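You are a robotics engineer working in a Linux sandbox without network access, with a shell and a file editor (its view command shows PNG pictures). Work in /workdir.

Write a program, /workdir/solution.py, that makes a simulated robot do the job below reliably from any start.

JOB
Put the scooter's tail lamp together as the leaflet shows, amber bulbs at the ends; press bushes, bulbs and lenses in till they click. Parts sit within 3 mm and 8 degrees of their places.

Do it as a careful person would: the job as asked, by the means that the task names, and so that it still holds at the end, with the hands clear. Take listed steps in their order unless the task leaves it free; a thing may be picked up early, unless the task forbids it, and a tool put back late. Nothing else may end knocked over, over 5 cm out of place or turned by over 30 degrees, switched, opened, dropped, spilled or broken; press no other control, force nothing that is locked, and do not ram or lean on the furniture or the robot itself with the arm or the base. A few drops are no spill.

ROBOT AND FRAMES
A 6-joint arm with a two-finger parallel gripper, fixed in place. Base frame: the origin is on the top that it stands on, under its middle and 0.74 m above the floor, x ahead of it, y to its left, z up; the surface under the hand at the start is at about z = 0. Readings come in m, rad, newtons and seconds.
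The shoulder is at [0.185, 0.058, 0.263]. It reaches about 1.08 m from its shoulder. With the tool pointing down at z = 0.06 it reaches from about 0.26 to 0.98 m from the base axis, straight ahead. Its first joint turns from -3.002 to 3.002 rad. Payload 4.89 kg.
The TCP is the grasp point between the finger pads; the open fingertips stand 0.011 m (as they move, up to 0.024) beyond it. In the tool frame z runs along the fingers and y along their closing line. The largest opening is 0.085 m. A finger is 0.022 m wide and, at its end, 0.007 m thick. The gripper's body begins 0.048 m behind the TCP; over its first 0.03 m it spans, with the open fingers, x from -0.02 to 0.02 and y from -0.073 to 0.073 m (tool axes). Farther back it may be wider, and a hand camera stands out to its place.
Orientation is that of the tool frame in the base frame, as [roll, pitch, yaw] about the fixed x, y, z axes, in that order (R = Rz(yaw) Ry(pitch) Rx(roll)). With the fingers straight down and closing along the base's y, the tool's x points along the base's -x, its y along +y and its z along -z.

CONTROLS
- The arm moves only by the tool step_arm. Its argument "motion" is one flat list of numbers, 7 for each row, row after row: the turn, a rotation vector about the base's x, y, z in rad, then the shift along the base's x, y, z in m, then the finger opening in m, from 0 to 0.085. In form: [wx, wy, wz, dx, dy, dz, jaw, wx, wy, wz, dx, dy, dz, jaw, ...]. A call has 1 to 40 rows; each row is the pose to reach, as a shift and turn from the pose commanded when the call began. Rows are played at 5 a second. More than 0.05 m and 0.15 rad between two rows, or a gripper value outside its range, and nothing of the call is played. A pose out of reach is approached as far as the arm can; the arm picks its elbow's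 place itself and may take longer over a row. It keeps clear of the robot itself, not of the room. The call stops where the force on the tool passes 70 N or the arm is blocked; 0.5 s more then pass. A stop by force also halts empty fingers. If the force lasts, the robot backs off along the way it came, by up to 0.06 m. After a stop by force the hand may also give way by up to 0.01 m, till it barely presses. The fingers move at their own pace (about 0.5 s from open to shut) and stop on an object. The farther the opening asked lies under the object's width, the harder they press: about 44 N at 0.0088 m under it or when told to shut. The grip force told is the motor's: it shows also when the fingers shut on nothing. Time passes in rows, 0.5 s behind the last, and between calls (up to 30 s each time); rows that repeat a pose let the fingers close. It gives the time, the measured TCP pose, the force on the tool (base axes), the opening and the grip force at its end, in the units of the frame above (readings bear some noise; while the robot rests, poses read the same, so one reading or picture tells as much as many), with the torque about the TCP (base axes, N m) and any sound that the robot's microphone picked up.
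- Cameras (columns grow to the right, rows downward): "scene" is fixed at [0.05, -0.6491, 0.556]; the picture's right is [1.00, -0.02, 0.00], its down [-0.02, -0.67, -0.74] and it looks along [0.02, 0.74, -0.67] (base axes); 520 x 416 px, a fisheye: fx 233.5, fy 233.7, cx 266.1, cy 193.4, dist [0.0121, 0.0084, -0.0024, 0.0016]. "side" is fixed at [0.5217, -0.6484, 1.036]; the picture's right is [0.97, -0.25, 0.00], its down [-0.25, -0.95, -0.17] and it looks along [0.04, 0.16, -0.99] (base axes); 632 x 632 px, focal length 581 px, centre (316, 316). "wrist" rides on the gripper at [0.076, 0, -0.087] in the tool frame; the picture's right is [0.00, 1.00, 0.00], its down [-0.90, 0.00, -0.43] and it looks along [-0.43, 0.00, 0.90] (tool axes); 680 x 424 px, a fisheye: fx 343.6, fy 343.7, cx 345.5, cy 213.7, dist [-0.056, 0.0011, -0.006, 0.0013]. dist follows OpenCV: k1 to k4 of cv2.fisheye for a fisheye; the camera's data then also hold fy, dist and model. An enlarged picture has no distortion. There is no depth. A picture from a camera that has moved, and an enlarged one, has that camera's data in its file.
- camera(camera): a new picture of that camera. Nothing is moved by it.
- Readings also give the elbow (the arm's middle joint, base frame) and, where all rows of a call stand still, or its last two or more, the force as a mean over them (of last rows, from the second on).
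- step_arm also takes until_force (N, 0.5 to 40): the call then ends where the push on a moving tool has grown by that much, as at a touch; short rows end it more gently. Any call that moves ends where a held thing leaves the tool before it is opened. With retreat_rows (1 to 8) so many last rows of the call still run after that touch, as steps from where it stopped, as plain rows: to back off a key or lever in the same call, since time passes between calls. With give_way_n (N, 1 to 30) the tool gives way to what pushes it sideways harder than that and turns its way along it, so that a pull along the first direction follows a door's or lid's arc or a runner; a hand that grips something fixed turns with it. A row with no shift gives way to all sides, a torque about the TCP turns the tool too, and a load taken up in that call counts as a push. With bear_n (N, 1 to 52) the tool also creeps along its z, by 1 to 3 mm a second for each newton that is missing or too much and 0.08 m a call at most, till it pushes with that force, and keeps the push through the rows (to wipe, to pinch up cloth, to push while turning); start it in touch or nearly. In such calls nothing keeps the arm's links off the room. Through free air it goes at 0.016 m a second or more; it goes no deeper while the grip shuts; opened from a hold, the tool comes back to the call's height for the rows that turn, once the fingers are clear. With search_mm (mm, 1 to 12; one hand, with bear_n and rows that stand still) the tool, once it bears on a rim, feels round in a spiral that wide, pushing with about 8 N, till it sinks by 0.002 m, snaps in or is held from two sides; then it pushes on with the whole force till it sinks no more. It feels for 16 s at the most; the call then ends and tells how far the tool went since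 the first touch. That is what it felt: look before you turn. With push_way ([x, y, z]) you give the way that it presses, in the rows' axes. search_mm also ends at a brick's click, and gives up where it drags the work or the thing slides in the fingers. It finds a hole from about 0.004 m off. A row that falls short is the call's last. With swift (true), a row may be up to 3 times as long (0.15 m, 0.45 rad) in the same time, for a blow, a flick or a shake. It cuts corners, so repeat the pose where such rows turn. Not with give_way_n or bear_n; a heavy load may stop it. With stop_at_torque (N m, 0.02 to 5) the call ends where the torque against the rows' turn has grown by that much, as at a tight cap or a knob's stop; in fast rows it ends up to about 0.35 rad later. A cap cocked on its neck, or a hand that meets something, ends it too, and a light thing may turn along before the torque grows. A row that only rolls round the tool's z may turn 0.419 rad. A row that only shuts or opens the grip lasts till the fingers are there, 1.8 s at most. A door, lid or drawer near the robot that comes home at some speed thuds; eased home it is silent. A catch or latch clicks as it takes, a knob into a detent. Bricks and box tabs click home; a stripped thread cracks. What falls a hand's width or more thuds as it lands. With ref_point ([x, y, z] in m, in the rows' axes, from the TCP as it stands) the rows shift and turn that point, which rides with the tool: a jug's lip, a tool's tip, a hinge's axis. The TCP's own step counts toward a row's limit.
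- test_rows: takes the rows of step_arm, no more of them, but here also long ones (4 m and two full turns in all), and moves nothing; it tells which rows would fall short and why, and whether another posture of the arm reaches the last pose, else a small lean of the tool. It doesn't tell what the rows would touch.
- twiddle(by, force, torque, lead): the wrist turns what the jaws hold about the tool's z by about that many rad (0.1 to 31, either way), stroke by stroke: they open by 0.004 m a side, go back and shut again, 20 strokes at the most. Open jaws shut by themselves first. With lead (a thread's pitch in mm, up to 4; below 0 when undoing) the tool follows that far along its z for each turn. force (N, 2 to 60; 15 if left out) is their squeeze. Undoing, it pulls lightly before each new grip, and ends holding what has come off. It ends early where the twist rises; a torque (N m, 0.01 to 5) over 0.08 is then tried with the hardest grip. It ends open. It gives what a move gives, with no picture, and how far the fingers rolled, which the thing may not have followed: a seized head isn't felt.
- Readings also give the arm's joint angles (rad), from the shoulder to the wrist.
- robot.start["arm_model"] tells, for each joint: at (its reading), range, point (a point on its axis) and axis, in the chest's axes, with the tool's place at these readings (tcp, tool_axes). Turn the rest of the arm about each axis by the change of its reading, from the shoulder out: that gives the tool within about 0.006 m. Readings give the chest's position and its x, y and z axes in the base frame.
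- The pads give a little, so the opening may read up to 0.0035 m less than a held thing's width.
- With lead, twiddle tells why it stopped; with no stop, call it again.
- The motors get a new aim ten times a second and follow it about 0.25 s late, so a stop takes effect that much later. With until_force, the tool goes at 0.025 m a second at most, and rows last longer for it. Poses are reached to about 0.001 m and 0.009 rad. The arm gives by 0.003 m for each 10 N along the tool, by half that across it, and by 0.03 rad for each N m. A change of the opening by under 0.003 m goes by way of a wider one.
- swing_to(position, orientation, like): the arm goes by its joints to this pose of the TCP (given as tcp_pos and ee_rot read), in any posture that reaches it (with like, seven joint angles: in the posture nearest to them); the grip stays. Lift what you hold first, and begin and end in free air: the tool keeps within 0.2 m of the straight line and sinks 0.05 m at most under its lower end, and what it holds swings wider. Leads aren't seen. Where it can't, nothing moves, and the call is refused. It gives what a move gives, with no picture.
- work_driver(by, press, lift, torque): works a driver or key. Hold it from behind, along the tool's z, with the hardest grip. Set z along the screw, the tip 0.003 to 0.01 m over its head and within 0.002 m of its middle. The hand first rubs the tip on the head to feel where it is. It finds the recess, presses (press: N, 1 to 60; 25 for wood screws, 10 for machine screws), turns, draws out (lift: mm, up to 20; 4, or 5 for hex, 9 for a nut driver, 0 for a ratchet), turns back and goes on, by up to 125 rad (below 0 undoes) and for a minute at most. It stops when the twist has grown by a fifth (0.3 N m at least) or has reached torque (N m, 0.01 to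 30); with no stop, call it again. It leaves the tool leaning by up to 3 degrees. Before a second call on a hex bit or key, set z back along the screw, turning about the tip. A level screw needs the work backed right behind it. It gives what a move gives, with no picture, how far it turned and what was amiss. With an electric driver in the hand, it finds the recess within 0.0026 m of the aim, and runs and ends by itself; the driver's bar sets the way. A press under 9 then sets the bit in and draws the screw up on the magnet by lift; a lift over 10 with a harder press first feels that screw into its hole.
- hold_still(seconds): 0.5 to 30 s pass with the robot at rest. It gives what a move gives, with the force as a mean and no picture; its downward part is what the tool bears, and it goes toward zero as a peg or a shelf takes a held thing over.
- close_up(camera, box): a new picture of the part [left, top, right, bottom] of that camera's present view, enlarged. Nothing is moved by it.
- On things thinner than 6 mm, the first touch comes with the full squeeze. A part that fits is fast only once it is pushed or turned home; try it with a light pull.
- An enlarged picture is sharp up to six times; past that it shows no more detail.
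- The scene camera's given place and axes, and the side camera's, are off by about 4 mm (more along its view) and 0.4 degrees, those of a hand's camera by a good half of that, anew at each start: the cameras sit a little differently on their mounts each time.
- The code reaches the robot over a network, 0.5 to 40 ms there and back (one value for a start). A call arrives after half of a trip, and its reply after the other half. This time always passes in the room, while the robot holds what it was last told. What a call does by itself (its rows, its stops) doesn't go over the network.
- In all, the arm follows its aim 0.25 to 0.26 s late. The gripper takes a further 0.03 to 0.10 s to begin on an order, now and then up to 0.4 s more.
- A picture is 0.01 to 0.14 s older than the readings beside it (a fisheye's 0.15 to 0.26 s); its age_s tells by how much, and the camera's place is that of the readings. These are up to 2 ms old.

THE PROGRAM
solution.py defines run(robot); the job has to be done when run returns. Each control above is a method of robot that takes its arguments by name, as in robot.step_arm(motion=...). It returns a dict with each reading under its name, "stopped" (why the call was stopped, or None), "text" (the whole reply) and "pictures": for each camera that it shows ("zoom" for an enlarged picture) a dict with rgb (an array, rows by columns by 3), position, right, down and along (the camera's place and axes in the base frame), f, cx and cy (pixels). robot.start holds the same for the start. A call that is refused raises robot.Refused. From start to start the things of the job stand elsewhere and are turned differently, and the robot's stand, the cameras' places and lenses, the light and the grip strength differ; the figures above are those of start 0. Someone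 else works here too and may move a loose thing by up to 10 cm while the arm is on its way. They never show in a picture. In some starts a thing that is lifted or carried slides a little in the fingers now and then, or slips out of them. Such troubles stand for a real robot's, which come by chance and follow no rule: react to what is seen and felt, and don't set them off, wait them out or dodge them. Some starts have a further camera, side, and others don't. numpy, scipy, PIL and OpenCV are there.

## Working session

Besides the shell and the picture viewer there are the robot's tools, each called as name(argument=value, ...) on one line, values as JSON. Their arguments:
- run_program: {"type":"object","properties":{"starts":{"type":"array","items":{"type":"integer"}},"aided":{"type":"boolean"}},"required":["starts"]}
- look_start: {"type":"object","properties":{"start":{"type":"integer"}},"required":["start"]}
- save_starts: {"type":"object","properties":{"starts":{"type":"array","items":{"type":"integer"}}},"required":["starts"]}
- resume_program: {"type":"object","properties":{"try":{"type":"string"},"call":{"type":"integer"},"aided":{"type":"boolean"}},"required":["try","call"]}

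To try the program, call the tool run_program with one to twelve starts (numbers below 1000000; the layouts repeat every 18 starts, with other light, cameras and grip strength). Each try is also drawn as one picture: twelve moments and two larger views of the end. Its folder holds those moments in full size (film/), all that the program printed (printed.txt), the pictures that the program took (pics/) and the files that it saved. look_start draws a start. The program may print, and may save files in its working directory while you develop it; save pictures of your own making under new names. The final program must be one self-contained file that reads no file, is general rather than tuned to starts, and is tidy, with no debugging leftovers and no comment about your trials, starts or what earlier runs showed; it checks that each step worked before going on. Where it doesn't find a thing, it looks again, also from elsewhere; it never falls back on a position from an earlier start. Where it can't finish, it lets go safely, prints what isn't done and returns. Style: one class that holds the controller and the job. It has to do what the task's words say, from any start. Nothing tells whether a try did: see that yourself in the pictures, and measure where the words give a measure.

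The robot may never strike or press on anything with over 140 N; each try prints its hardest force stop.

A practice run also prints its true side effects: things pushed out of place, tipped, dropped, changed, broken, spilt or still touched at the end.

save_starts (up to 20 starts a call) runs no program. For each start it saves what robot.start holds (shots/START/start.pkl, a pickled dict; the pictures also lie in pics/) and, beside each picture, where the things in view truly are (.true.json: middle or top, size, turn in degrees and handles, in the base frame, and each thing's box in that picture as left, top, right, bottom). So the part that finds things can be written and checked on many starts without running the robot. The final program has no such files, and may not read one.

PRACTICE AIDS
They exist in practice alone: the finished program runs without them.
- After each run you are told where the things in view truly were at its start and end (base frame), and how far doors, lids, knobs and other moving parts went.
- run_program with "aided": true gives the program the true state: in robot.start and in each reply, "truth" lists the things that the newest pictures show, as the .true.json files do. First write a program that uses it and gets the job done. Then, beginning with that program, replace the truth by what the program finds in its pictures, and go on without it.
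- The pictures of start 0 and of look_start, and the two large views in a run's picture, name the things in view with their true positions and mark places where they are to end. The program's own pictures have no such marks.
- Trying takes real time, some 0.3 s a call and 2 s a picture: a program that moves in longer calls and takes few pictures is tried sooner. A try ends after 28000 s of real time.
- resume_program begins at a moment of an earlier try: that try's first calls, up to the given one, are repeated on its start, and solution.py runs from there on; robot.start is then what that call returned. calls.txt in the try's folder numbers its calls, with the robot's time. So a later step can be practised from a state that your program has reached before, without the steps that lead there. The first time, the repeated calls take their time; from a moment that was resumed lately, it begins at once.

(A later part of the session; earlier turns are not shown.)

```bash
cd /workdir; grep -A70 '== square seal -0.081' runs/028_start28/trace.txt | cut -c1-165; echo; grep -A200 '== square reflector 0.081' runs/028_start31/trace.txt | cut -c1-150 | grep -v '0.34 0\|0.2 0.1' | head -24; tail -3 runs/028_start31/trace.txt | cut -c1-100; echo; grep -A24 '== long reflector' runs/028_start37/trace.txt | cut -c1-165
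```

```text
== square seal -0.081 474.7
   (call 419)
   examined [81, 82] [-152.   120.2   10.7] z [0.01 0.   1.  ] [1.   0.97]  
  grasp [-0.152  0.12   0.026  6.182  0.     0.   ] 0.072 0.0062 0.04
   pregrasp [83] [-151.7  120.4   10.7] z [-0.    0.01  1.  ] [0.95] moved [ 0.3  0.2 -0. ] 
  grip [ 0.5  0.2 -0.3] 0.0592 14.9 held [ 0.4 -0.2 14.5]
   inhand 84 | 0.69 [0.9 0.  0. ] [-0. -0.  0.] | 0.76 [ 0.9  0.1 -0.4] [ 0.  -0.8 -0. ] 
  lowered to [-0.2  0.   6. ] [-0.1, 0.2, 0.6]
  search 2 from [-0.2  0.   6. ] to [-0.3  0.6  5. ] 6 [-0.2, -0.7, 0.8] 0.0592 stopped in row 8: it sank and 
   inhand 85 | 0.67 [-0.3 -0.   0. ] [ 0.  0. -0.] | 0.74 [ 0.2 -0.1 -0.5] [ 0.1  1.2 -0.1] 
  lowered to [ 0.2 -0.6  6.6] [-1.0, -0.7, -0.3]
  search 4 from [ 0.2 -0.6  6.6] to [ 0.8 -0.6  4.8] 6 [-0.7, 0.6, 1.2] 0.0592 stopped in row 8: it sank and 
  search 4 from [ 0.8 -0.6  4.8] to [ 0.3 -0.1  4.8] 6 [1.0, 0.9, 0.7] 0.0592 stopped in row 8: it sank and 
   inhand 86 | 0.68 [-0.4 -0.   0. ] [ 0.  0. -0.] | 0.76 [ 0.4 -0.1 -0.2] [ 0.1  2.8 -0. ] 
  lowered to [ 0.5 -0.1  4.8] [-1.1, 0.0, 0.8]
  search 6 from [ 0.5 -0.1  4.8] to [ 1.4 -0.4  4.7] 6 [1.0, 1.2, 0.6] 0.0592 stopped in row 8: it sank and 
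square seal: it would not go in; trying again
   inhand 87 | 0.65 [ 0.1 -0.   0. ] [ 0.  0. -0.] | 0.74 [ 0.8 -0.1 -0.8] [ 0.1  1.6 -0.1] 
  set down at [-0.198  0.001  0.02  -0.    -0.005  0.   ]
  touched [-0.8  0.6  1. ] [-1.2, -0.3, 0.4]
   examined NONE [88, 89]
   examined [92, 93] [-320.6   47.6   10.7] z [0.01 0.   1.  ] [1.   0.99]  
  grasp [-0.321  0.048  0.026 -0.015  0.     0.   ] 0.072 0.0062 0.03
   pregrasp [94] [-320.4   47.8   10.7] z [0.01 0.   1.  ] [0.99] moved [ 0.2  0.2 -0. ] 
  grip [-0.7 -0.1  0.8] 0.0593 14.6 held [-0.7  0.1 15.7]
   inhand 95 | 0.68 [ 1.  -0.1  0. ] [ 0. -0. -0.] | 0.71 [1.5 0.  1.9] [ 0.1  5.1 -0.2] 
  lowered to [0.5 0.  6.1] [0.0, 0.8, 0.3]
  search 2 from [0.5 0.  6.1] to [ 0.3 -0.3  4.1] 6 [1.1, 0.1, -0.6] 0.0593 stopped in row 8: it sank and 
   seat [96, 97] [-80.3  -0.3  39.2] z [0.13 0.   0.99] [0.99 0.88] moved [ 0.7 -0.3  3.7] 
  nudged [-2.2  0.2 -0. ] [ -2.   -0.5 -22.4] [-1.2, 0.0, 3.6]
   seat [98, 99] [-81.8  -0.3  36.5] z [-0.01  0.    1.  ] [0.99 0.99] moved [-0.8 -0.3  1. ] 
== square seal 0.081 623.2
   (call 543)
   falls short [ 0.26  0.14  0.2   3.67 -0.44  0.  ] 0.34 0.25 [-1.95 -1.95 -1.98  2.67  2.83  2.83] would fall short: row 15, 16, 17, 18, 19, 20, 21, 22, 23, 24 (ro
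   examined NONE [116, 117]
   examined NONE [118, 119]
   examined NONE [120, 121]
Stopped: no square seal was found. Not in place: square seal, long seal, amber lens, amber lens, red lens
CPU 99 s, 383 moves, 138 pictures

== square reflector 0.081 226.2
   (call 193)
   falls short [-0.34 -0.13  0.1   6.02  0.01  0.  ] 0.13 0 [0.15 0.15 0.15 0.   0.   0.  ] would fall short: row 4, 5, 6 (row 4: the arm would meet t
   falls short [-0.34 -0.12  0.1   5.5   0.01  0.  ] 0.13 0 [0.15 0.15 0.15 0.55 0.55 0.55] would fall short: row 4, 5, 6 (row 4: the arm would meet t
   falls short [-0.34 -0.13  0.1   0.26  0.01  0.  ] 0.13 0 [ 0.15  0.15  0.15 -0.54 -0.54 -0.54] would fall short: row 6, 7, 8 (row 6: the arm would 
   falls short [-0.33 -0.12  0.1   4.97  0.01  0.  ] 0.13 0 [0.15 0.15 0.15 1.08 1.08 1.08] would fall short: row 6, 7, 8 (row 6: the arm would meet t
   falls short [-0.34 -0.13  0.1   0.79  0.01  0.  ] 0.13 0 [ 0.15  0.15  0.15 -1.08 -1.08 -1.08] would fall short: row 7, 8, 9 (row 7: the arm would 
   falls short [-0.33 -0.12  0.1   4.45  0.01  0.  ] 0.13 0 [0.15 0.15 0.15 1.61 1.61 1.61] would fall short: row 6, 7, 8, 9 (row 6: the arm would mee
square reflector: there is no clear way; trying again
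   falls short [-0.34 -0.13  0.1   1.05  0.01  0.  ] 0.13 0 [-1.26 -1.26 -1.26 -1.35 -1.35 -1.35] would fall short: row 5, 6, 7 (row 5: the arm would 
   falls short [-0.34 -0.13  0.1   0.52  0.01  0.  ] 0.13 0 [-1.26 -1.26 -1.26 -0.81 -0.81 -0.81] would fall short: row 6, 7, 8 (row 6: the arm would 
   falls short [-0.33 -0.14  0.1   1.57  0.01  0.  ] 0.13 0 [-1.26 -1.26 -1.26 -1.87 -1.87 -1.87] would fall short: row 4, 5, 6 (row 4: the arm would 
   falls short [-0.34 -0.13  0.1   0.    0.01  0.  ] 0.13 0 [-1.26 -1.26 -1.26 -0.27 -0.27 -0.27] would fall short: row 8, 9, 10 (row 8: the arm would
   falls short [-0.33 -0.13  0.1   2.09  0.01  0.  ] 0.13 0 [-1.26 -1.26 -1.26 -2.38 -2.38 -2.38] would fall short: row 4, 5, 6, 7 (row 4: the arm wou
   falls short [-0.34 -0.13  0.1   5.76  0.01  0.  ] 0.13 0 [-1.26 -1.26 -1.26  0.27  0.27  0.27] would fall short: row 10, 11, 12 (row 10: the arm wo
square reflector: there is no clear way; trying again
   falls short [-0.34 -0.13  0.1   0.79  0.01  0.  ] 0.13 0 [-1.04 -1.04 -1.04 -1.08 -1.08 -1.08] would fall short: row 5, 6, 7 (row 5: the arm would 
   falls short [-0.34 -0.13  0.1   0.26  0.01  0.  ] 0.13 0 [-1.04 -1.04 -1.04 -0.54 -0.54 -0.54] would fall short: row 6, 7, 8 (row 6: the arm would 
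   falls short [-0.33 -0.14  0.1   1.31  0.01  0.  ] 0.13 0 [-1.04 -1.04 -1.04 -1.61 -1.61 -1.61] would fall short: row 4, 5, 6 (row 4: the arm would 
   falls short [-0.34 -0.13  0.1   6.02  0.01  0.  ] 0.13 0 [-1.04 -1.04 -1.04  0.    0.    0.  ] would fall short: row 8, 9, 10 (row 8: the arm would
   falls short [-0.33 -0.14  0.1   1.83  0.01  0.  ] 0.13 0 [-1.04 -1.04 -1.04 -2.13 -2.13 -2.13] would fall short: row 5, 6, 7 (row 5: the arm would 
   falls short [-0.34 -0.12  0.1   5.5   0.01  0.  ] 0.13 0 [-1.04 -1.04 -1.04  0.55  0.55  0.55] would fall short: row 10, 11, 12 (row 10: the arm wo
square reflector: there is no clear way; trying again
   falls short [-0.34 -0.13  0.1   1.05  0.01  0.  ] 0.13 0 [-1.26 -1.26 -1.26 -1.35 -1.35 -1.35] would fall short: row 5, 6, 7 (row 5: the arm would 
square reflector: there is no clear way; trying again
Stopped: the square reflector could not be put in. Not in place: square reflector, long reflector, a
CPU 208 s, 234 moves, 133 pictures

== long reflector 0 320.4
   (call 260)
   examined [55, 56] [-262.3  -11.7   12. ] z [0. 0. 1.] [0.99 0.97]  
  grasp [-0.262 -0.012  0.041  0.041  0.     0.   ] 0.06 0.001 1.77
   pregrasp [57] [-262.4  -11.5   12. ] z [0. 0. 1.] [0.91] moved [-0.1  0.2  0. ] 
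  grip [-0.2 -1.  -1.1] 0.0474 18.7 held [-0.1  0.9 27.6]
     [338 s]  stopped in row 8: the held thing left the tool; the commande 0.0424
long reflector: it slipped out of the fingers; trying again
   examined [59, 60] [-264.   -11.9   12.1] z [ 0. -0.  1.] [0.99 0.96]  
  grasp [-0.264 -0.012  0.041  0.033  0.     0.   ] 0.06 0.0011 1.73
   pregrasp [61] [-264.1  -11.9   12.1] z [ 0. -0.  1.] [0.93] moved [-0.1  0.1  0. ] 
  grip [-0.  -0.5  1.1] 0.0466 18.5 held [-0.1  0.7 29.8]
   inhand 62 | 0.67 [-0.4 -0.  -0. ] [-0. -0.  0.] | 0.92 [-0.1 -0.1 -1.3] [-0.1 -0.3  0.1] 
     [364 s]  stopped in row 2: the held thing left the tool; the commande 0.0452
  lowered to [ 1.4  0.1 19.6] [-0.2, 0.4, 1.4]
long reflector: it slipped out of the fingers; trying again
   seat [63, 64] [ 4.2  0.5 39.5] z [ 0.01 -0.    1.  ] [0.52 0.57] moved [4.2 0.5 7.5] 
   examined [65, 66] [ 2.5 -0.3 46. ] z [0. 0. 1.] [0.99 1.  ]  
   examined [67, 68] [ 2.7 -0.4 46.3] z [-0. -0.  1.] [1. 1.]  
  grasp [ 0.003 -0.     0.075  6.27   0.     0.   ] 0.06 0.0123 0.0
   pregrasp [69] [ 2.6 -0.4 46.3] z [-0. -0.  1.] [0.97] moved [-0.1 -0.1  0. ] 
  grip [ 0.1 -0.1  0.8] 0.0472 18.5 held [-0.2  0.  29.5]
   inhand 70 | 0.78 [ 0.3 -0.1 -0. ] [-0. -0. -0.] | 0.90 [ 0.4 -0.2 -0.5] [ 0.  -0.4 -0.1] 
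  lowered to [-0.2  1.3 13.2] [0.1, 0.1, -0.2]
  search 2 from [-0.2  1.3 13.2] to [-0.5 -0.2  0.1] 2 [0.0, -0.3, 0.1] 0.0472 stopped in row 8: it sank and 
```

```bash
cd /workdir; ls; wc -l src/*.py; cat dev/build.sh; cat src/00_head.py src/10_geometry.py src/15_kinds.py src/20_camera.py
```

```text
dev
pics
runs
shots
solution.py
src
start0
tmp
   22 src/00_head.py
  104 src/10_geometry.py
  146 src/15_kinds.py
   68 src/20_camera.py
   96 src/30_lamp.py
  230 src/40_parts.py
   85 src/50_bench.py
  752 src/60_job.py
 1503 total
#!/bin/bash
# dev/build.sh final | debug [extra file]
cd /workdir
if [ "$1" = final ]; then cat src/*.py | grep -v '#D$' > solution.py
else
  cat src/*.py dev/debug.py $2 > tmp/full.py
  # debug output goes to a file, so that the tool's reply stays short
  sed -e 's/^import itertools$/import itertools, builtins\nTRACE = open("trace.txt", "w")\ndef print(*a, **k): builtins.print(*a, file=TRACE, flush=True)/' -e "s/file=__import__('sys').stdout/file=TRACE/" tmp/full.py > solution.py
fi
python3 -c "import ast;ast.parse(open('solution.py').read())"; wc -l solution.py
"""Puts a scooter's tail lamp together: bushes, reflectors, bulbs, seals and lenses, in the leaflet's order.

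All looking is done with the wrist camera. Once the lamp is found, everything is reckoned in the lamp's
frame: the origin is on the bench under its middle, x runs along it and y points to its lugs.
Lengths are in metres, angles in radians, forces in newtons.
"""
import itertools
from contextlib import suppress
from types import SimpleNamespace as Record

import cv2
import numpy as np
from scipy.optimize import least_squares
from scipy.spatial.transform import Rotation

# The housing, in the lamp's frame.
SOCKETS, SOCKET_TOP, SOCKET_BORE, SOCKET_WIDTH = (-0.081, -0.02, 0.02, 0.081), 0.034, 0.0092, 0.0147
LUGS, LUG_Y, LUG_TOP = (-0.062, 0.062), 0.047, 0.023
COLLAR_TOP = 0.04
WIDEST = 0.085


# ---------------------------------------------------------------- geometry

UP = np.array([0.0, 0.0, 1.0])
DOWNWARD = np.diag([-1.0, 1.0, -1.0])


def wrap(angle, period=2 * np.pi):
    return (angle + period / 2) % period - period / 2


def unit(vector):
    return vector / (np.linalg.norm(vector, axis=-1, keepdims=True) + 1e-12)


def about_z(angle):
    c, s = np.cos(angle), np.sin(angle)
    return np.array([[c, -s, 0.0], [s, c, 0.0], [0.0, 0.0, 1.0]])


def about_y(angle):
    c, s = np.cos(angle), np.sin(angle)
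    return np.array([[c, 0.0, s], [0.0, 1.0, 0.0], [-s, 0.0, c]])


def turn(rotvec):
    return Rotation.from_rotvec(rotvec).as_matrix()


def turn_between(first, second):
    return Rotation.from_matrix(second @ first.T).as_rotvec()


def tool_axes(poses):
    """A pose is x, y, z, heading, lean and roll. The camera faces the heading; a lean tips the fingers that way too."""
    matrices = Rotation.from_euler("ZYX", np.reshape(poses, (-1, 6))[:, 3:] * [1, -1, 1]).as_matrix() @ DOWNWARD
    return matrices.reshape(*np.shape(poses)[:-1], 3, 3)


def pose_of(position, axes):
    x, y, z = (axes @ DOWNWARD).T
    return np.r_[position, np.arctan2(x[1], x[0]), np.arcsin(x[2].clip(-1, 1)), np.arctan2(y[2], z[2])]


def in_tool_frames(poses, points):
    """Where points that ride with the tool are at each of several poses."""
    return points @ tool_axes(poses).transpose(0, 2, 1) + poses[:, None, :3]


def raised(poses, height):
    return poses + np.array([0, 0, height, 0, 0, 0])


def steps(start, end, length, angle=0.135):
    """Poses along a straight move, the start left out."""
    way = end - start
    count = int(np.ceil(max(np.linalg.norm(way[:3]) / length, np.linalg.norm(way[3:]) / angle, 1)))
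    return start + way * np.arange(1, count + 1)[:, None] / count


def steps_through(bends, length, angle):
    return np.vstack([steps(start, end, length, angle) for start, end in zip(bends, bends[1:])])


def ranked(options, costs, usable):
    return options[usable][np.argsort(costs[usable])]


def ring(radius, z, count=32):
    angles = np.arange(count) * 2 * np.pi / count
    return np.stack([radius * np.cos(angles), radius * np.sin(angles), np.full(count, z)], -1)


def corners(length, width, z):
    return np.array([[x * length / 2, y * width / 2, z] for x, y in ((1, 1), (-1, 1), (-1, -1), (1, -1))])


def along_edges(points):
    """The points of a loop, with more put between them."""
    return np.concatenate([points + (np.roll(points, 1, 0) - points) * share for share in (0, 0.25, 0.5, 0.75)])


def fingertip(opening):
    """How far the fingertips stand beyond the TCP; they swing on parallel links."""
    return np.sqrt(0.0575 ** 2 - (opening / 2 - 0.0057) ** 2) - 0.033


def finger_points(opening):
    """Points on the outside of the finger at +y, in the tool frame."""
    sections = ((0.0, 0.011, 0.0075), (0.008, 0.011, 0.0075), (0.016, 0.011, 0.009), (0.026, 0.011, 0.012),
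                (0.036, 0.0135, 0.016), (0.045, 0.0195, 0.031), (0.057, 0.0195, 0.033))
    return np.array([[x * half, opening / 2 + y * thick, fingertip(opening) - back]
                     for back, half, thick in sections for x in (-1, -0.33, 0.33, 1) for y in (0, 1)])


def hand_balls(opening):
    """The fingers and the rest of the hand as balls (x, y, z, radius) in the tool frame."""
    balls = [(x, side * y, z, 0) for x, y, z in finger_points(opening) for side in (-1, 1)]
    balls += [(0, 0, z, 0.045) for z in np.arange(-0.095, -0.2, -0.025)] + [(0, 0, -0.242, 0.066)]
    balls += [(x, y, z, 0.012) for x in (-0.008, 0.008) for y in (-0.063, 0.063) for z in (-0.055, -0.072, -0.088)]
    balls += [(-0.054, y, z, 0.008) for y in (-0.017, 0, 0.017) for z in (-0.082, -0.1, -0.12)]
    balls += [(x, y, z, 0.009) for y in (-0.011, 0.011) for x, z in ((0.075, -0.084), (0.095, -0.094), (0.086, -0.115))]
    return np.array(balls)


# ---------------------------------------------------------------- the parts
# A part is a kind with a position (the middle of its foot) and axes. A kind's pieces are convex clouds of
# points as the camera sees them; with a `line` (a half width) it shows as a bright rim instead of a patch.

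def lathe(*profile):
    return np.concatenate([ring(radius, z, 24) for radius, z in profile])


def bush():
    head = lathe((0.009, 0.0086), (0.009, 0.0172), (0.0085, 0.0177))
    return Record(name="blue bush", family="bush", look="blue", size=(0.017, 0.017, 0.018), line=None,
                  pieces=[head, lathe((0.0049, 0), (0.0049, 0.0086))], seats=[(x, LUG_Y, 0.015) for x in LUGS])


def reflector(name, length, places):
    return Record(name=name, family="reflector", look="pale", size=(length, 0.047, 0.024), line=0.0008,
                  pieces=[corners(length - 0.0013, 0.0457, 0.024)], seats=[(x, 0, 0.02) for x in places])


def bulb(name, look, radius, places):
    profile = ((0.6, 0.0125), (0.89, 0.018), (0.99, 0.0215), (1, 0.024), (0.96, 0.0275), (0.78, 0.031), (0.36, 0.0335))
    glass = lathe(*[(radius * share, z) for share, z in profile])
    return Record(name=name, family="bulb", look=look, size=(0.017, 0.017, 0.033), line=None,
                  pieces=[glass, lathe((0.0045, 0), (0.0045, 0.012))], seats=[(x, 0, 0.0235) for x in places])


def seal(name, length, places):
    return Record(name=name, family="seal", look="pale", size=(length, 0.059, 0.003), line=0.0015,
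                  pieces=[corners(length - 0.0028, 0.0562, 0.0033)], seats=[(x, 0, 0.034) for x in places])


def lens(name, look, length, places):
    sections = [corners(length - inset - a, 0.058 - inset - b, z) for a, b in ((0, 0.003), (0.003, 0))
                for inset, z in ((0.0006, 0), (0.0006, 0.0242), (0.0028, 0.027))]
    return Record(name=name, family="lens", look=look, size=(length, 0.058, 0.027), line=None,
                  pieces=[np.concatenate(sections)], seats=[(x, 0, 0.037) for x in places])


ENDS = (SOCKETS[0], SOCKETS[-1])
KINDS = [bush(),
         reflector("square reflector", 0.047, ENDS), reflector("long reflector", 0.083, [0]),
         bulb("amber bulb", "amber", 0.0085, ENDS), bulb("clear bulb", "pale", 0.0087, SOCKETS[1:3]),
         seal("square seal", 0.059, ENDS), seal("long seal", 0.095, [0]),
         lens("amber lens", "amber", 0.058, ENDS), lens("red lens", "red", 0.094, [0])]


# For each family: the height on the part that the pads take, how far the tips reach past that, how far the fingers
# are told to close under its width, the heights of its foot while it is looked at over its seat and on first
# touching that, the push, and whether it clicks.
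HANDLING = {family: Record(**dict(zip(("height", "depth", "squeeze", "hover", "rim", "push", "clicks"), values)))
            for family, values in {"bush": (0.013, 0.0033, 0.008, 0.035, LUG_TOP, 10, True),
                                   "reflector": (0.022, 0.003, 0.005, 0.056, SOCKET_TOP, 8, False),
                                   "bulb": (0.023, 0.005, 0.005, 0.056, SOCKET_TOP, 8, True),
                                   "seal": (0.0015, 0.0045, 0.004, 0.07, COLLAR_TOP, 6, False),
                                   "lens": (0.016, 0.006, 0.008, 0.07, COLLAR_TOP, 12, True)}.items()}

# How far from upright a round part lies once it has fallen over.
LYING = {"bush": (np.pi / 2, 1.08), "bulb": (1.39, 1.55)}
LEANS = [0] + [sign * lean for lean in (0.2, 0.35, 0.5, 0.62, 0.7, 0.785, 0.9) for sign in (1, -1)]


def is_round(kind):
    return kind.family in ("bush", "bulb")


def is_upright(part):
    return part.axes[2, 2] > 0.97


def placed(part, points):
    return points @ part.axes.T + part.position


def middle_of(part):
    return placed(part, UP * part.kind.size[2] / 2)


def moved(part, change):
    """The part shifted by change[:3] and turned about its middle by change[3:]."""
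    spin, middle = turn(change[3:]), middle_of(part)
    return Record(**{**vars(part), "position": middle + change[:3] + spin @ (part.position - middle), "axes": spin @ part.axes})


def body_of(part):
    """Points that enclose a part."""
    length, width, height = part.kind.size
    if is_round(part.kind):
        return placed(part, np.concatenate(part.kind.pieces).clip(None, height))
    return placed(part, np.concatenate([corners(length, width, 0), corners(length, width, height)]))


def is_on_bench(part):
    return body_of(part)[:, 2].min() < 0.003


def is_over_lamp(point):
    return abs(point[0]) < 0.113 and abs(point[1]) < 0.031


def is_home(part, ideal):
    askew = turn_between(ideal.axes, part.axes)
    askew[2] = 0 if is_round(part.kind) else wrap(askew[2], np.pi / 2 if part.kind.size[0] == part.kind.size[1] else np.pi)
    return np.linalg.norm(middle_of(part) - middle_of(ideal)) < 0.0021 and np.linalg.norm(askew) < 0.045


def seen_from(pose, part):
    """A part's place in the tool frame."""
    axes = tool_axes(pose)
    return Record(kind=part.kind, position=(part.position - pose[:3]) @ axes, axes=axes.T @ part.axes)


def carried_at(pose, held):
    """Where a part that is given in the tool frame is with the tool at a pose."""
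    axes = tool_axes(pose)
    return Record(kind=held.kind, position=pose[:3] + axes @ held.position, axes=axes @ held.axes)


def squared_up(held):
    """The same part in the tool frame, with its y along the fingers' closing line as far as its symmetry allows."""
    z = held.axes[:, 2]
    ways = [np.array([0, 1, 0]) - z[1] * z] if is_round(held.kind) else [*held.axes.T[:2], *-held.axes.T[:2]]
    y = unit(max(ways, key=lambda way: way[1]))
    return Record(kind=held.kind, position=held.position, axes=np.stack([np.cross(y, z), y, z], -1))


def pose_holding(held, position, heading, tilt=0.0):
    """The tool's pose that has a held part's foot at a position, tilted toward the heading."""
    axes = about_z(heading) @ about_y(tilt) @ held.axes.T
    return pose_of(position - axes @ held.position, axes)


def resting_pose(held):
    """The cost of setting a held part down, and the tool's pose for doing so at the origin. The part is stood
    upright if the hand allows; else a round one is laid on its side, or tipped far enough to fall there."""
    lying = LYING.get(held.kind.family, ())[:1]
    balls = hand_balls(held.kind.size[1])
    options = []
    for tilt in [0] + [sign * (angle + more) for angle in lying for more in (0, 0.3) for sign in (1, -1)]:
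        pose = pose_holding(held, np.zeros(3), 0.0, tilt)
        pose[2] -= body_of(carried_at(pose, held))[:, 2].min()
        drop = max(0.0008 - (in_tool_frames(pose[None], balls[:, :3])[0, :, 2] - balls[:, 3]).min(), 0)
        if drop <= (0.006 if tilt or held.kind.family == "seal" else 0.0005) and abs(wrap(pose[3])) < 1 and abs(pose[4]) < 1:
            options.append((3 * abs(tilt) + 500 * drop + abs(pose[4]), raised(pose, drop)))
    return min(options, key=lambda option: option[0], default=(np.inf, None))


# ---------------------------------------------------------------- pictures
# A view is a picture with its camera: position, axes (rows right, down, along), f and centre.

def project(view, points):
    local = (points - view.position) @ view.axes.T
    if view.dist is None:
        scale = 1 / np.maximum(local[..., 2], 1e-3)
    else:
        radius = np.hypot(local[..., 0], local[..., 1]) + 1e-12
        angle = np.arctan2(radius, local[..., 2])
        bent = np.minimum(angle, 1.3) ** 2
        scale = angle * np.polyval([*view.dist[::-1], 1.0], bent) / radius
    return local[..., :2] * scale[..., None] * view.f + view.centre


def remounted(view, error):
    """The view with its camera shifted and turned, both along the camera's own axes."""
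    return Record(**{**vars(view), "position": view.position + error[:3] @ view.axes,
                     "axes": turn(error[3:6]).T @ view.axes})


def sample(image, pixels, outside=None):
    """Bilinear values of an image at an array of pixel positions."""
    grid = (pixels - 0.5).astype(np.float32).reshape(-1, pixels.shape[-2], 2)
    border = cv2.BORDER_REPLICATE if outside is None else cv2.BORDER_CONSTANT
    values = cv2.remap(image, grid, None, cv2.INTER_LINEAR, borderMode=border, borderValue=outside or 0)
    return values.reshape(*pixels.shape[:-1], *image.shape[2:])


def plane(low, high, cell, z):
    """Middles of the cells of a level grid, as rows (y) by columns (x) by 3."""
    x, y = np.meshgrid(*(np.arange(a + cell / 2, b, cell) for a, b in zip(low, high)))
    return np.stack([x, y, np.full_like(x, z)], -1)


def blur(image, sigma):
    return cv2.GaussianBlur(image, (0, 0), sigma)


def disc(radius):
    return cv2.getStructuringElement(cv2.MORPH_ELLIPSE, (2 * int(radius) + 1,) * 2)


def peaks(score, spacing, least):
    """Rows and columns of the local maxima above `least`, best first."""
    rows, columns = np.nonzero((score >= cv2.dilate(score, np.ones((spacing, spacing), np.uint8))) & (score > least))
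    order = np.argsort(-score[rows, columns])
    return rows[order], columns[order]


def find_edges(image, pixels, normals, reach, ridge=None):
    """Near each pixel, the spot along its normal where the image falls most steeply (or, given a
    ridge's half width in pixels, where a bright line lies). Gives the spots and their contrasts."""
    flank, half = 10, round(4 * (ridge or 0))
    if ridge:
        kernel = np.r_[np.full(flank, -0.5 / flank), np.full(2 * half + 1, 1 / (2 * half + 1)), np.full(flank, -0.5 / flank)]
    else:
        kernel = np.r_[np.ones(flank), 0, -np.ones(flank)] / flank
    count = int(4 * reach) + 1 + half + flank
    offsets = np.arange(-count, count + 1) / 4
    contrast = cv2.filter2D(sample(image, pixels[:, None] + offsets[:, None] * normals[:, None]), -1, kernel[None])
    is_peak = contrast >= cv2.dilate(contrast, np.ones((1, 3), np.uint8))
    rated = np.where(is_peak & (abs(offsets) <= reach), contrast * np.exp(-0.5 * (offsets / reach) ** 2), 0)
    best, rows = rated.argmax(1), np.arange(len(pixels))
    found = rated[rows, best] > 0
    return pixels + (offsets[best] * found)[:, None] * normals, contrast[rows, best] * found
```

```bash
cd /workdir; cat src/30_lamp.py src/40_parts.py
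```

```text
# ---------------------------------------------------------------- finding the lamp

def brassiness(view):
    return (view.rgb[..., 0] + view.rgb[..., 1]) / 2 - view.rgb[..., 2]


def socket_rings(view, low, high, cell):
    """Places in the plane of the sockets' rims where a brass ring stands out from black, with their scores."""
    grid = plane(low, high, cell, SOCKET_TOP)
    pixels = project(view, grid)
    brass = sample(brassiness(view) / (view.rgb.mean(-1) + 60), pixels, outside=0.0)
    size = int(0.014 / cell)
    radius = np.hypot(*np.mgrid[-size:size + 1, -size:size + 1]) * cell
    rim = (abs(radius - 0.006) < 0.0013).astype(np.float32)
    around = (abs(radius - 0.0115) < 0.002).astype(np.float32)
    bore = (radius < 0.003).astype(np.float32)
    score = cv2.filter2D(brass, -1, rim / rim.sum() - 0.75 * around / around.sum() - 0.25 * bore / bore.sum())
    rows, columns = peaks(score, int(0.02 / cell) | 1, 0.08)
    return grid[rows, columns][:80], score[rows, columns][:80]


def lamp_candidates(view, low, high, cell):
    """Rows of four rings spaced like the sockets in a black housing, as (score, middle, yaw), best first."""
    rings, scores = socket_rings(view, low, high, cell)
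    light = view.rgb.mean(-1)
    floor = np.array([[x, y, SOCKET_TOP] for x in (-0.097, -0.065, -0.035, 0, 0.035, 0.065, 0.097) for y in (-0.016, 0.016)])
    found = []
    for i, j in itertools.combinations(range(len(rings)), 2):
        span = rings[j] - rings[i]
        if abs(np.linalg.norm(span) - 2 * SOCKETS[-1]) > 14 * cell:
            continue
        middle, yaw = (rings[i] + rings[j]) / 2, np.arctan2(span[1], span[0])
        misses = np.array([np.linalg.norm(rings - middle - x * unit(span), axis=1) for x in SOCKETS])
        darkness = np.median(sample(light, project(view, floor @ about_z(yaw).T + middle * [1, 1, 0])))
        if misses.min(1).max() < 9 * cell and darkness < 0.75 * np.median(light[light > 15]):
            found.append((scores[misses.argmin(1)].min(), middle * [1, 1, 0], yaw))
    return sorted(found, key=lambda candidate: -candidate[0])


def facing_lugs(view, middle, yaw):
    """Of the two ways along the lamp, the one that has the black lugs on its left."""
    spots = np.concatenate([ring(0.008, LUG_TOP, 12) + [x, LUG_Y, 0] for x in LUGS])

    def brightness(angle):
        return sample(view.rgb[..., 0].copy(), project(view, spots @ about_z(angle).T + middle)).mean()

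    return min((yaw, wrap(yaw + np.pi)), key=brightness)


def calibrate(views, middle, yaw):
    """Fits the lamp's place and the camera's mounting error to the sockets' rims in several views.
    Gives the middle, the yaw, the error and the remaining misfit in pixels."""
    centres = np.array([[x, 0, SOCKET_TOP] for x in SOCKETS])
    spread = np.array([0.003] * 3 + [0.005] * 3 + [1, 1, 0.002, 1])
    state = np.r_[np.zeros(6), middle, yaw]
    prior = state.copy()

    def pixels(view, x, points):
        return project(remounted(view, x), points @ about_z(x[9]).T + x[6:9])

    def solve(misfits):
        return least_squares(lambda x: np.r_[misfits(x), 0.3 * (x - prior) / spread], state,
                             x_scale=0.001, loss="soft_l1", f_scale=0.5).x

    seen = []
    for view in views:
        rings, _ = socket_rings(view, middle[:2] - 0.11, middle[:2] + 0.11, 0.0005)
        for centre in centres:
            misses = np.linalg.norm(rings - about_z(yaw) @ centre - middle, axis=1)
            if len(rings) and misses.min() < 0.012:
                seen.append((view, centre, project(view, rings[misses.argmin()])))
    if len(seen) < 10:
        return middle, yaw, np.zeros(6), np.inf
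    state = solve(lambda x: np.concatenate([pixels(view, x, centre) - pixel for view, centre, pixel in seen]))

    rims = [(centre + ring(radius, 0), way * ring(1, 0)) for centre in centres
            for radius, way in ((SOCKET_BORE / 2, -1), (SOCKET_WIDTH / 2, 1))]
    points, outward = (np.concatenate(column) for column in zip(*rims))
    images = [np.log(blur(view.rgb[..., :2].mean(-1), 0.7) + 30) for view in views]
    for reach in (3.0, 2.0, 2.0):
        edges = []
        for view, image in zip(views, images):
            at = pixels(view, state, points)
            along = unit(pixels(view, state, points + 1e-4 * np.cross(outward, UP)) - at)
            normals = along[:, ::-1] * [1, -1]
            normals *= np.sign(((pixels(view, state, points + 1e-4 * outward) - at) * normals).sum(1))[:, None]
            spots, contrast = find_edges(image, at, normals, reach)
            edges.append((view, spots, normals * np.clip(contrast / 0.25, 0, 1)[:, None]))

        def misfits(x):
            return np.concatenate([((pixels(view, x, points) - spots) * normals).sum(1) for view, spots, normals in edges])

        state = solve(misfits)
    return state[6:9], state[9], state[:6], np.median(abs(misfits(state)))


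# ---------------------------------------------------------------- finding parts

# For each look: the contrast of a fair edge, the least by which a part stands out, and its least tone.
LOOKS = {"blue": (0.15, 0.2, 0.4), "amber": (0.12, 0.15, 0.9), "red": (0.15, 0.2, 0.55), "pale": (0.06, 0.04, -0.15)}
ON_BENCH = (0.01, 0.01, 1e-5, 1e-4, 1e-4, 0.3)


def bench_tint(view, middle):
    """The commonest colour around the lamp."""
    colours = sample(blur(view.rgb, 1), project(view, plane(middle[:2] - 0.25, middle[:2] + 0.25, 0.004, 0)), 0.0)
    colours = colours[colours.mean(-1) > 45] + 8
    warmth = np.log(colours[:, 0] / colours[:, 2])
    counts, bounds = np.histogram(warmth, np.arange(-1, 1, 0.02))
    return np.median(colours[abs(warmth - bounds[np.convolve(counts, [1, 2, 1], "same").argmax()] - 0.01) < 0.03], 0)


def add_tones(view, tint):
    """Adds an image for each look, with the bench near zero, and the mask of what the hand leaves in sight."""
    balanced = (blur(view.rgb, 0.7) + 8) / tint
    grey = balanced.mean(-1)
    red, green, blue = cv2.split(balanced / grey[..., None])
    warm, light = red - blue, np.log(grey)
    like_bench = (abs(warm) < 0.05) & (light > -0.8)
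    light -= np.median(light[like_bench]) if like_bench.any() else 0
    view.tones = {"warm": warm, "light": light, "pale": np.maximum(light - 0.5 * abs(warm), -0.5), "blue": -warm,
                  "amber": np.minimum(2.1 * (red - green), 2.6 * (green - blue)), "red": red - 2 * green + blue}
    sight = np.zeros(warm.shape, np.uint8)
    sight[4:-4, 4:-4] = 1
    finger = finger_points(view.opening)
    knuckle = np.concatenate([finger[-24:], corners(0.04, 0.024, -0.055) + [0, 0.063, 0]])
    for piece in (finger[:32], finger[:32] * [1, -1, 1], knuckle, knuckle * [1, -1, 1], corners(0.06, 0.15, -0.05)):
        pixels = project(view, piece @ view.tool.T + view.tcp)
        cv2.fillConvexPoly(sight, cv2.convexHull(np.int32(pixels)), 0)
    view.sight = cv2.erode(sight, disc(4)).astype(np.float32)
    return view


def outline(view, part, count=64):
    """Points of a part's model that show as edges in a view, and their outward normals in the picture."""
    pieces = part.kind.pieces
    pixels = [project(view, placed(part, piece)).astype(np.float32) for piece in pieces]
    hulls = [cv2.convexHull(cloud, returnPoints=False)[:, 0] for cloud in pixels]
    points, normals = [], []
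    for piece, cloud, hull in list(zip(pieces, pixels, hulls))[:1 if part.kind.family == "bulb" else None]:
        loop = np.append(hull, hull[0])
        sides = np.diff(cloud[loop], axis=0)
        lengths = np.r_[0, np.cumsum(np.linalg.norm(sides, axis=1))]
        steps = (np.arange(count) + 0.5) / count * lengths[-1]
        along = np.stack([np.interp(steps, lengths, column) for column in piece[loop].T], -1)
        bare = np.ones(count, bool)
        for other, other_hull in zip(pixels, hulls):
            if other is not cloud:
                bare &= [cv2.pointPolygonTest(other[other_hull], tuple(pixel), True) < -1
                         for pixel in project(view, placed(part, along))]
        points.append(along[bare])
        normals.append(unit(sides[np.searchsorted(lengths, steps) - 1][bare]) @ [[0, -1], [1, 0]])
        count //= 2
    return np.concatenate(points), np.concatenate(normals)


def match_edges(view, part, reach):
    """The part's outline in sight, each point with its normal, the nearest edge and how distinct that is (0 to 1)."""
    points, normals = outline(view, part)
    pixels = project(view, placed(part, points))
    shown = sample(view.sight, pixels[None], 0.0)[0] > 0.5
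    scale = view.f[0] / max((middle_of(part) - view.position) @ view.axes[2], 0.03)
    if shown.sum() < 8:
        return Record(view=view, points=points[:0], normals=normals[:0], spots=pixels[:0], weights=np.zeros(0), scale=scale, share=0.0)
    spots, contrast = find_edges(view.tones[part.kind.look], pixels[shown], normals[shown], max(reach * scale, 1.5),
                                 part.kind.line and part.kind.line * scale)
    weights = np.clip(contrast / LOOKS[part.kind.look][0] - 0.5, 0, 1)
    return Record(view=view, points=points[shown], normals=normals[shown], spots=spots, weights=weights, scale=scale, share=shown.mean())


def edge_gaps(match, part):
    """How far each edge lies from the model, in millimetres."""
    return ((project(match.view, placed(part, match.points)) - match.spots) * match.normals).sum(1) / match.scale * 1000


def fit_part(guess, views, spread, frame=np.eye(3), reaches=(0.004, 0.003, 0.0015, 0.001)):
    """Moves a part's model onto the edges in the views. `spread` tells how far it may be off: three shifts and three
    turns, along the axes of `frame`. Of several views, each may be a little off on its own as well.
    The result has a score: the share of its outline that is borne out."""
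    count = 6 + 2 * len(views) * (len(views) > 1)
    bases = np.zeros((len(views), 6, count))
    bases[..., :6] = np.kron(np.eye(2), frame) * spread
    for i, view in enumerate(views if count > 6 else []):
        bases[i, :3, 6 + 2 * i:8 + 2 * i] = 0.0005 * view.axes[:2].T

    def matched(x, reach):
        return [match_edges(view, moved(guess, basis @ x), reach) for view, basis in zip(views, bases)]

    def gaps(x):
        return [edge_gaps(match, moved(guess, basis @ x)) for match, basis in zip(matches, bases)]

    change = np.zeros(count)
    for reach in reaches:
        matches = matched(change, reach)
        weights, now = np.concatenate([match.weights for match in matches]), np.concatenate(gaps(change))
        slopes = np.stack([(np.concatenate(gaps(change + 0.01 * step)) - now) / 0.01 for step in np.eye(count)], -1)
        step = np.zeros(count)
        for _ in range(5):
            trust = weights / (1 + ((now + slopes @ step) / (250 * reach)) ** 2)
            step = -np.linalg.solve(slopes.T * trust @ slopes + np.eye(count), slopes.T * trust @ now + change)
        change = change + step
    matches = matched(change, 0.001)
    part = moved(guess, bases[0, :, :6] @ change[:6])
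    part.scores = [(match.weights * np.exp(-(gap / (0.5 + 700 / match.scale)) ** 2)).sum() / max(len(gap), 1)
                   for match, gap in zip(matches, gaps(change))]
    part.score, part.share = min(part.scores) - 0.02 * (change[6:] ** 2).sum(), min(match.share for match in matches)
    return part


def from_above(view, tone, grid):
    """A tone of the view at the cells of a level grid, with zero where they are out of sight."""
    pixels = project(view, grid)
    return sample(view.tones[tone], pixels, 0.0) * (sample(view.sight, pixels, 0.0) > 0.5)


def round_spots(image, least):
    """Cells of a millimetre image with a patch about as wide as a bush or a bulb, as (row, column, yaw)."""
    image = blur(image, 1.5)
    score = blur(cv2.erode(image, disc(4)) - cv2.morphologyEx(image, cv2.MORPH_OPEN, np.ones((25, 25), np.uint8)), 2)
    return [(row, column, 0.0) for row, column in zip(*peaks(score, 15, least))][:8]


def oblong_spots(image, kind, least):
    """Cells of a millimetre image where an oblong part's patch or rim shows, as (row, column, yaw)."""
    length, width = (int(1000 * size) for size in kind.size[:2])
    if kind.line:
        length, width = (round(2000 * half) for half in kind.pieces[0][0, :2])
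    best, yaws = np.full(image.shape, -1, np.float32), np.zeros(image.shape, np.float32)
    side = int(np.hypot(*image.shape))
    for degrees in range(0, 90 if length == width else 180, 5):
        warp = cv2.getRotationMatrix2D((image.shape[1] / 2, image.shape[0] / 2), degrees, 1)
        warp[:, 2] += (side - np.array(image.shape[::-1])) / 2
        turned = cv2.warpAffine(image, warp, (side, side))
        if kind.line:
            sides = []
            for axis, span, apart in ((0, length, width), (1, width, length)):
                lines = cv2.blur(turned, (span - 14, 2) if axis == 0 else (2, span - 14))
                lines -= (np.roll(lines, 3, axis) + np.roll(lines, -3, axis)) / 2
                sides += [np.roll(lines, apart // 2, axis), np.roll(lines, -apart // 2, axis)]
            score = np.minimum.reduce(sides)
        else:
            score = 2 * cv2.blur(turned, (length, width)) - 1.6 * cv2.blur(turned, (length + 24, width + 24))
        score = cv2.warpAffine(score, warp, image.shape[::-1], flags=cv2.WARP_INVERSE_MAP | cv2.INTER_LINEAR)
        yaws[score > best] = np.radians(degrees)
        best = np.maximum(best, score)
    return [(row, column, yaws[row, column]) for row, column in zip(*peaks(best, 31, least))][:4]


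def postures(kind, yaw):
    """The ways a part may rest on the bench or in its holder, as (axes, height of its lowest point); upright comes first."""
    ways = [(about_z(yaw), 0.009 if kind.family == "seal" else 0.0)]
    ways += {"bush": [(about_y(np.pi), 0.0)], "bulb": [(np.eye(3), 0.007)],
             "lens": [(about_z(yaw + more), 0.0) for more in (0.3, -0.3, 0.6, -0.6)]}.get(kind.family, [])
    return ways + [(about_z(angle) @ about_y(tilt), 0.0) for tilt in LYING.get(kind.family, ()) for angle in np.arange(8) * np.pi / 4]


def guess_at(kind, view, point, axes, height):
    """A part whose bulk lies on the ray from the camera through a point, its lowest point at a given height."""
    bulk = axes @ kind.pieces[0].mean(0)
    level = height + bulk[2] - body_of(Record(kind=kind, position=np.zeros(3), axes=axes))[:, 2].min()
    on_ray = view.position + (point - view.position) * (level - view.position[2]) / (point[2] - view.position[2])
    return Record(kind=kind, position=on_ray - bulk, axes=axes)


def has_colour(view, part):
    """Whether the inside of a patch-like part has its kind's colour."""
    piece = part.kind.pieces[0]
    pixels = project(view, placed(part, (piece + piece.mean(0)) / 2))[None]
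    tones = {name: np.percentile(sample(tone, pixels), 70) for name, tone in view.tones.items()}
    if part.kind.look == "pale":
        return bool(part.kind.line) or (abs(tones["warm"]) < 0.3 and tones["pale"] > LOOKS["pale"][2])
    return tones[part.kind.look] > LOOKS[part.kind.look][2]


def spot_parts(view, kind, around, radius, lift=0.0):
    """For each spot within about `radius` of a place where a view may show a part of a kind, the postures that
    fit there, best first. The parts are taken to rest `lift` over the bench."""
    height = postures(kind, 0.0)[0][1] + kind.pieces[0][:, 2].mean() + lift
    grid = plane(around[:2] - radius - kind.size[0] * 0.7, around[:2] + radius + kind.size[0] * 0.7, 0.001, height)
    image, (_, least, tone) = from_above(view, kind.look, grid), LOOKS[kind.look]
    if kind.look != "pale":
        image = np.clip(image - tone + 0.3, 0, 0.7)
    found = []
    for row, column, yaw in round_spots(image, least) if is_round(kind) else oblong_spots(image, kind, least):
        fits = []
        for axes, level in postures(kind, yaw):
            fits.append(fit_part(guess_at(kind, view, grid[row, column], axes, level + lift), [view], ON_BENCH))
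            if (fits[0].score < 0.25 and is_round(kind)) or not has_colour(view, fits[0]):
                break
        fits = [part for part in fits if part.score > 0.45 and part.share > 0.6 and has_colour(view, part)]
        found += [sorted(fits, key=merit, reverse=True)] if fits else []
    return found


def merit(part):
    return part.score + 0.05 * is_upright(part)


def locate(kind, views, around, radius, is_taken):
    """The pose of a part near a place that two views agree on, or None."""
    least = 0.8 if kind.line else 0.7 if is_round(kind) else 0.6
    for lift in (0.0, 0.012, 0.024, 0.036, 0.05):
        guesses = [part for view in views for fits in spot_parts(view, kind, around, radius, lift) for part in fits[:5]]
        for tilt in (0.02, 0.3):
            fits = [(fit_part(guess, views, (0.005, 0.005, 0.005, tilt, tilt, 0.2)), middle_of(guess)[2]) for guess in guesses]
            fits = [(merit(part) - 20 * abs(middle_of(part)[2] - height), part) for part, height in fits
                    if part.score > least and body_of(part)[:, 2].min() > -0.003 and not is_taken(part)]
            if fits:
                part = max(fits, key=lambda fit: fit[0])[1]
                lowest = body_of(part)[:, 2].min()
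                if lowest > (0.0025 if is_upright(part) else 0.005):
                    return part
                return fit_part(moved(part, np.r_[0, 0, -lowest, 0, 0, 0]), views, ON_BENCH)
    return None


def along_rest(view, seal):
    """The seal with its x along the wooden rest under it, so that its sides at +y and -y overhang."""
    def wood_under_sides(part):
        strips = np.array([[x, y, 0] for x in (-0.012, 0, 0.012) for y in (-0.0235, 0.0235)])
        return sample(view.tones["warm"], project(view, placed(part, strips))[None]).mean()

    ways = [seal, moved(seal, [0, 0, 0, 0, 0, np.pi / 2])]
    return min(ways, key=wood_under_sides) if seal.kind.size[0] == seal.kind.size[1] else seal
```

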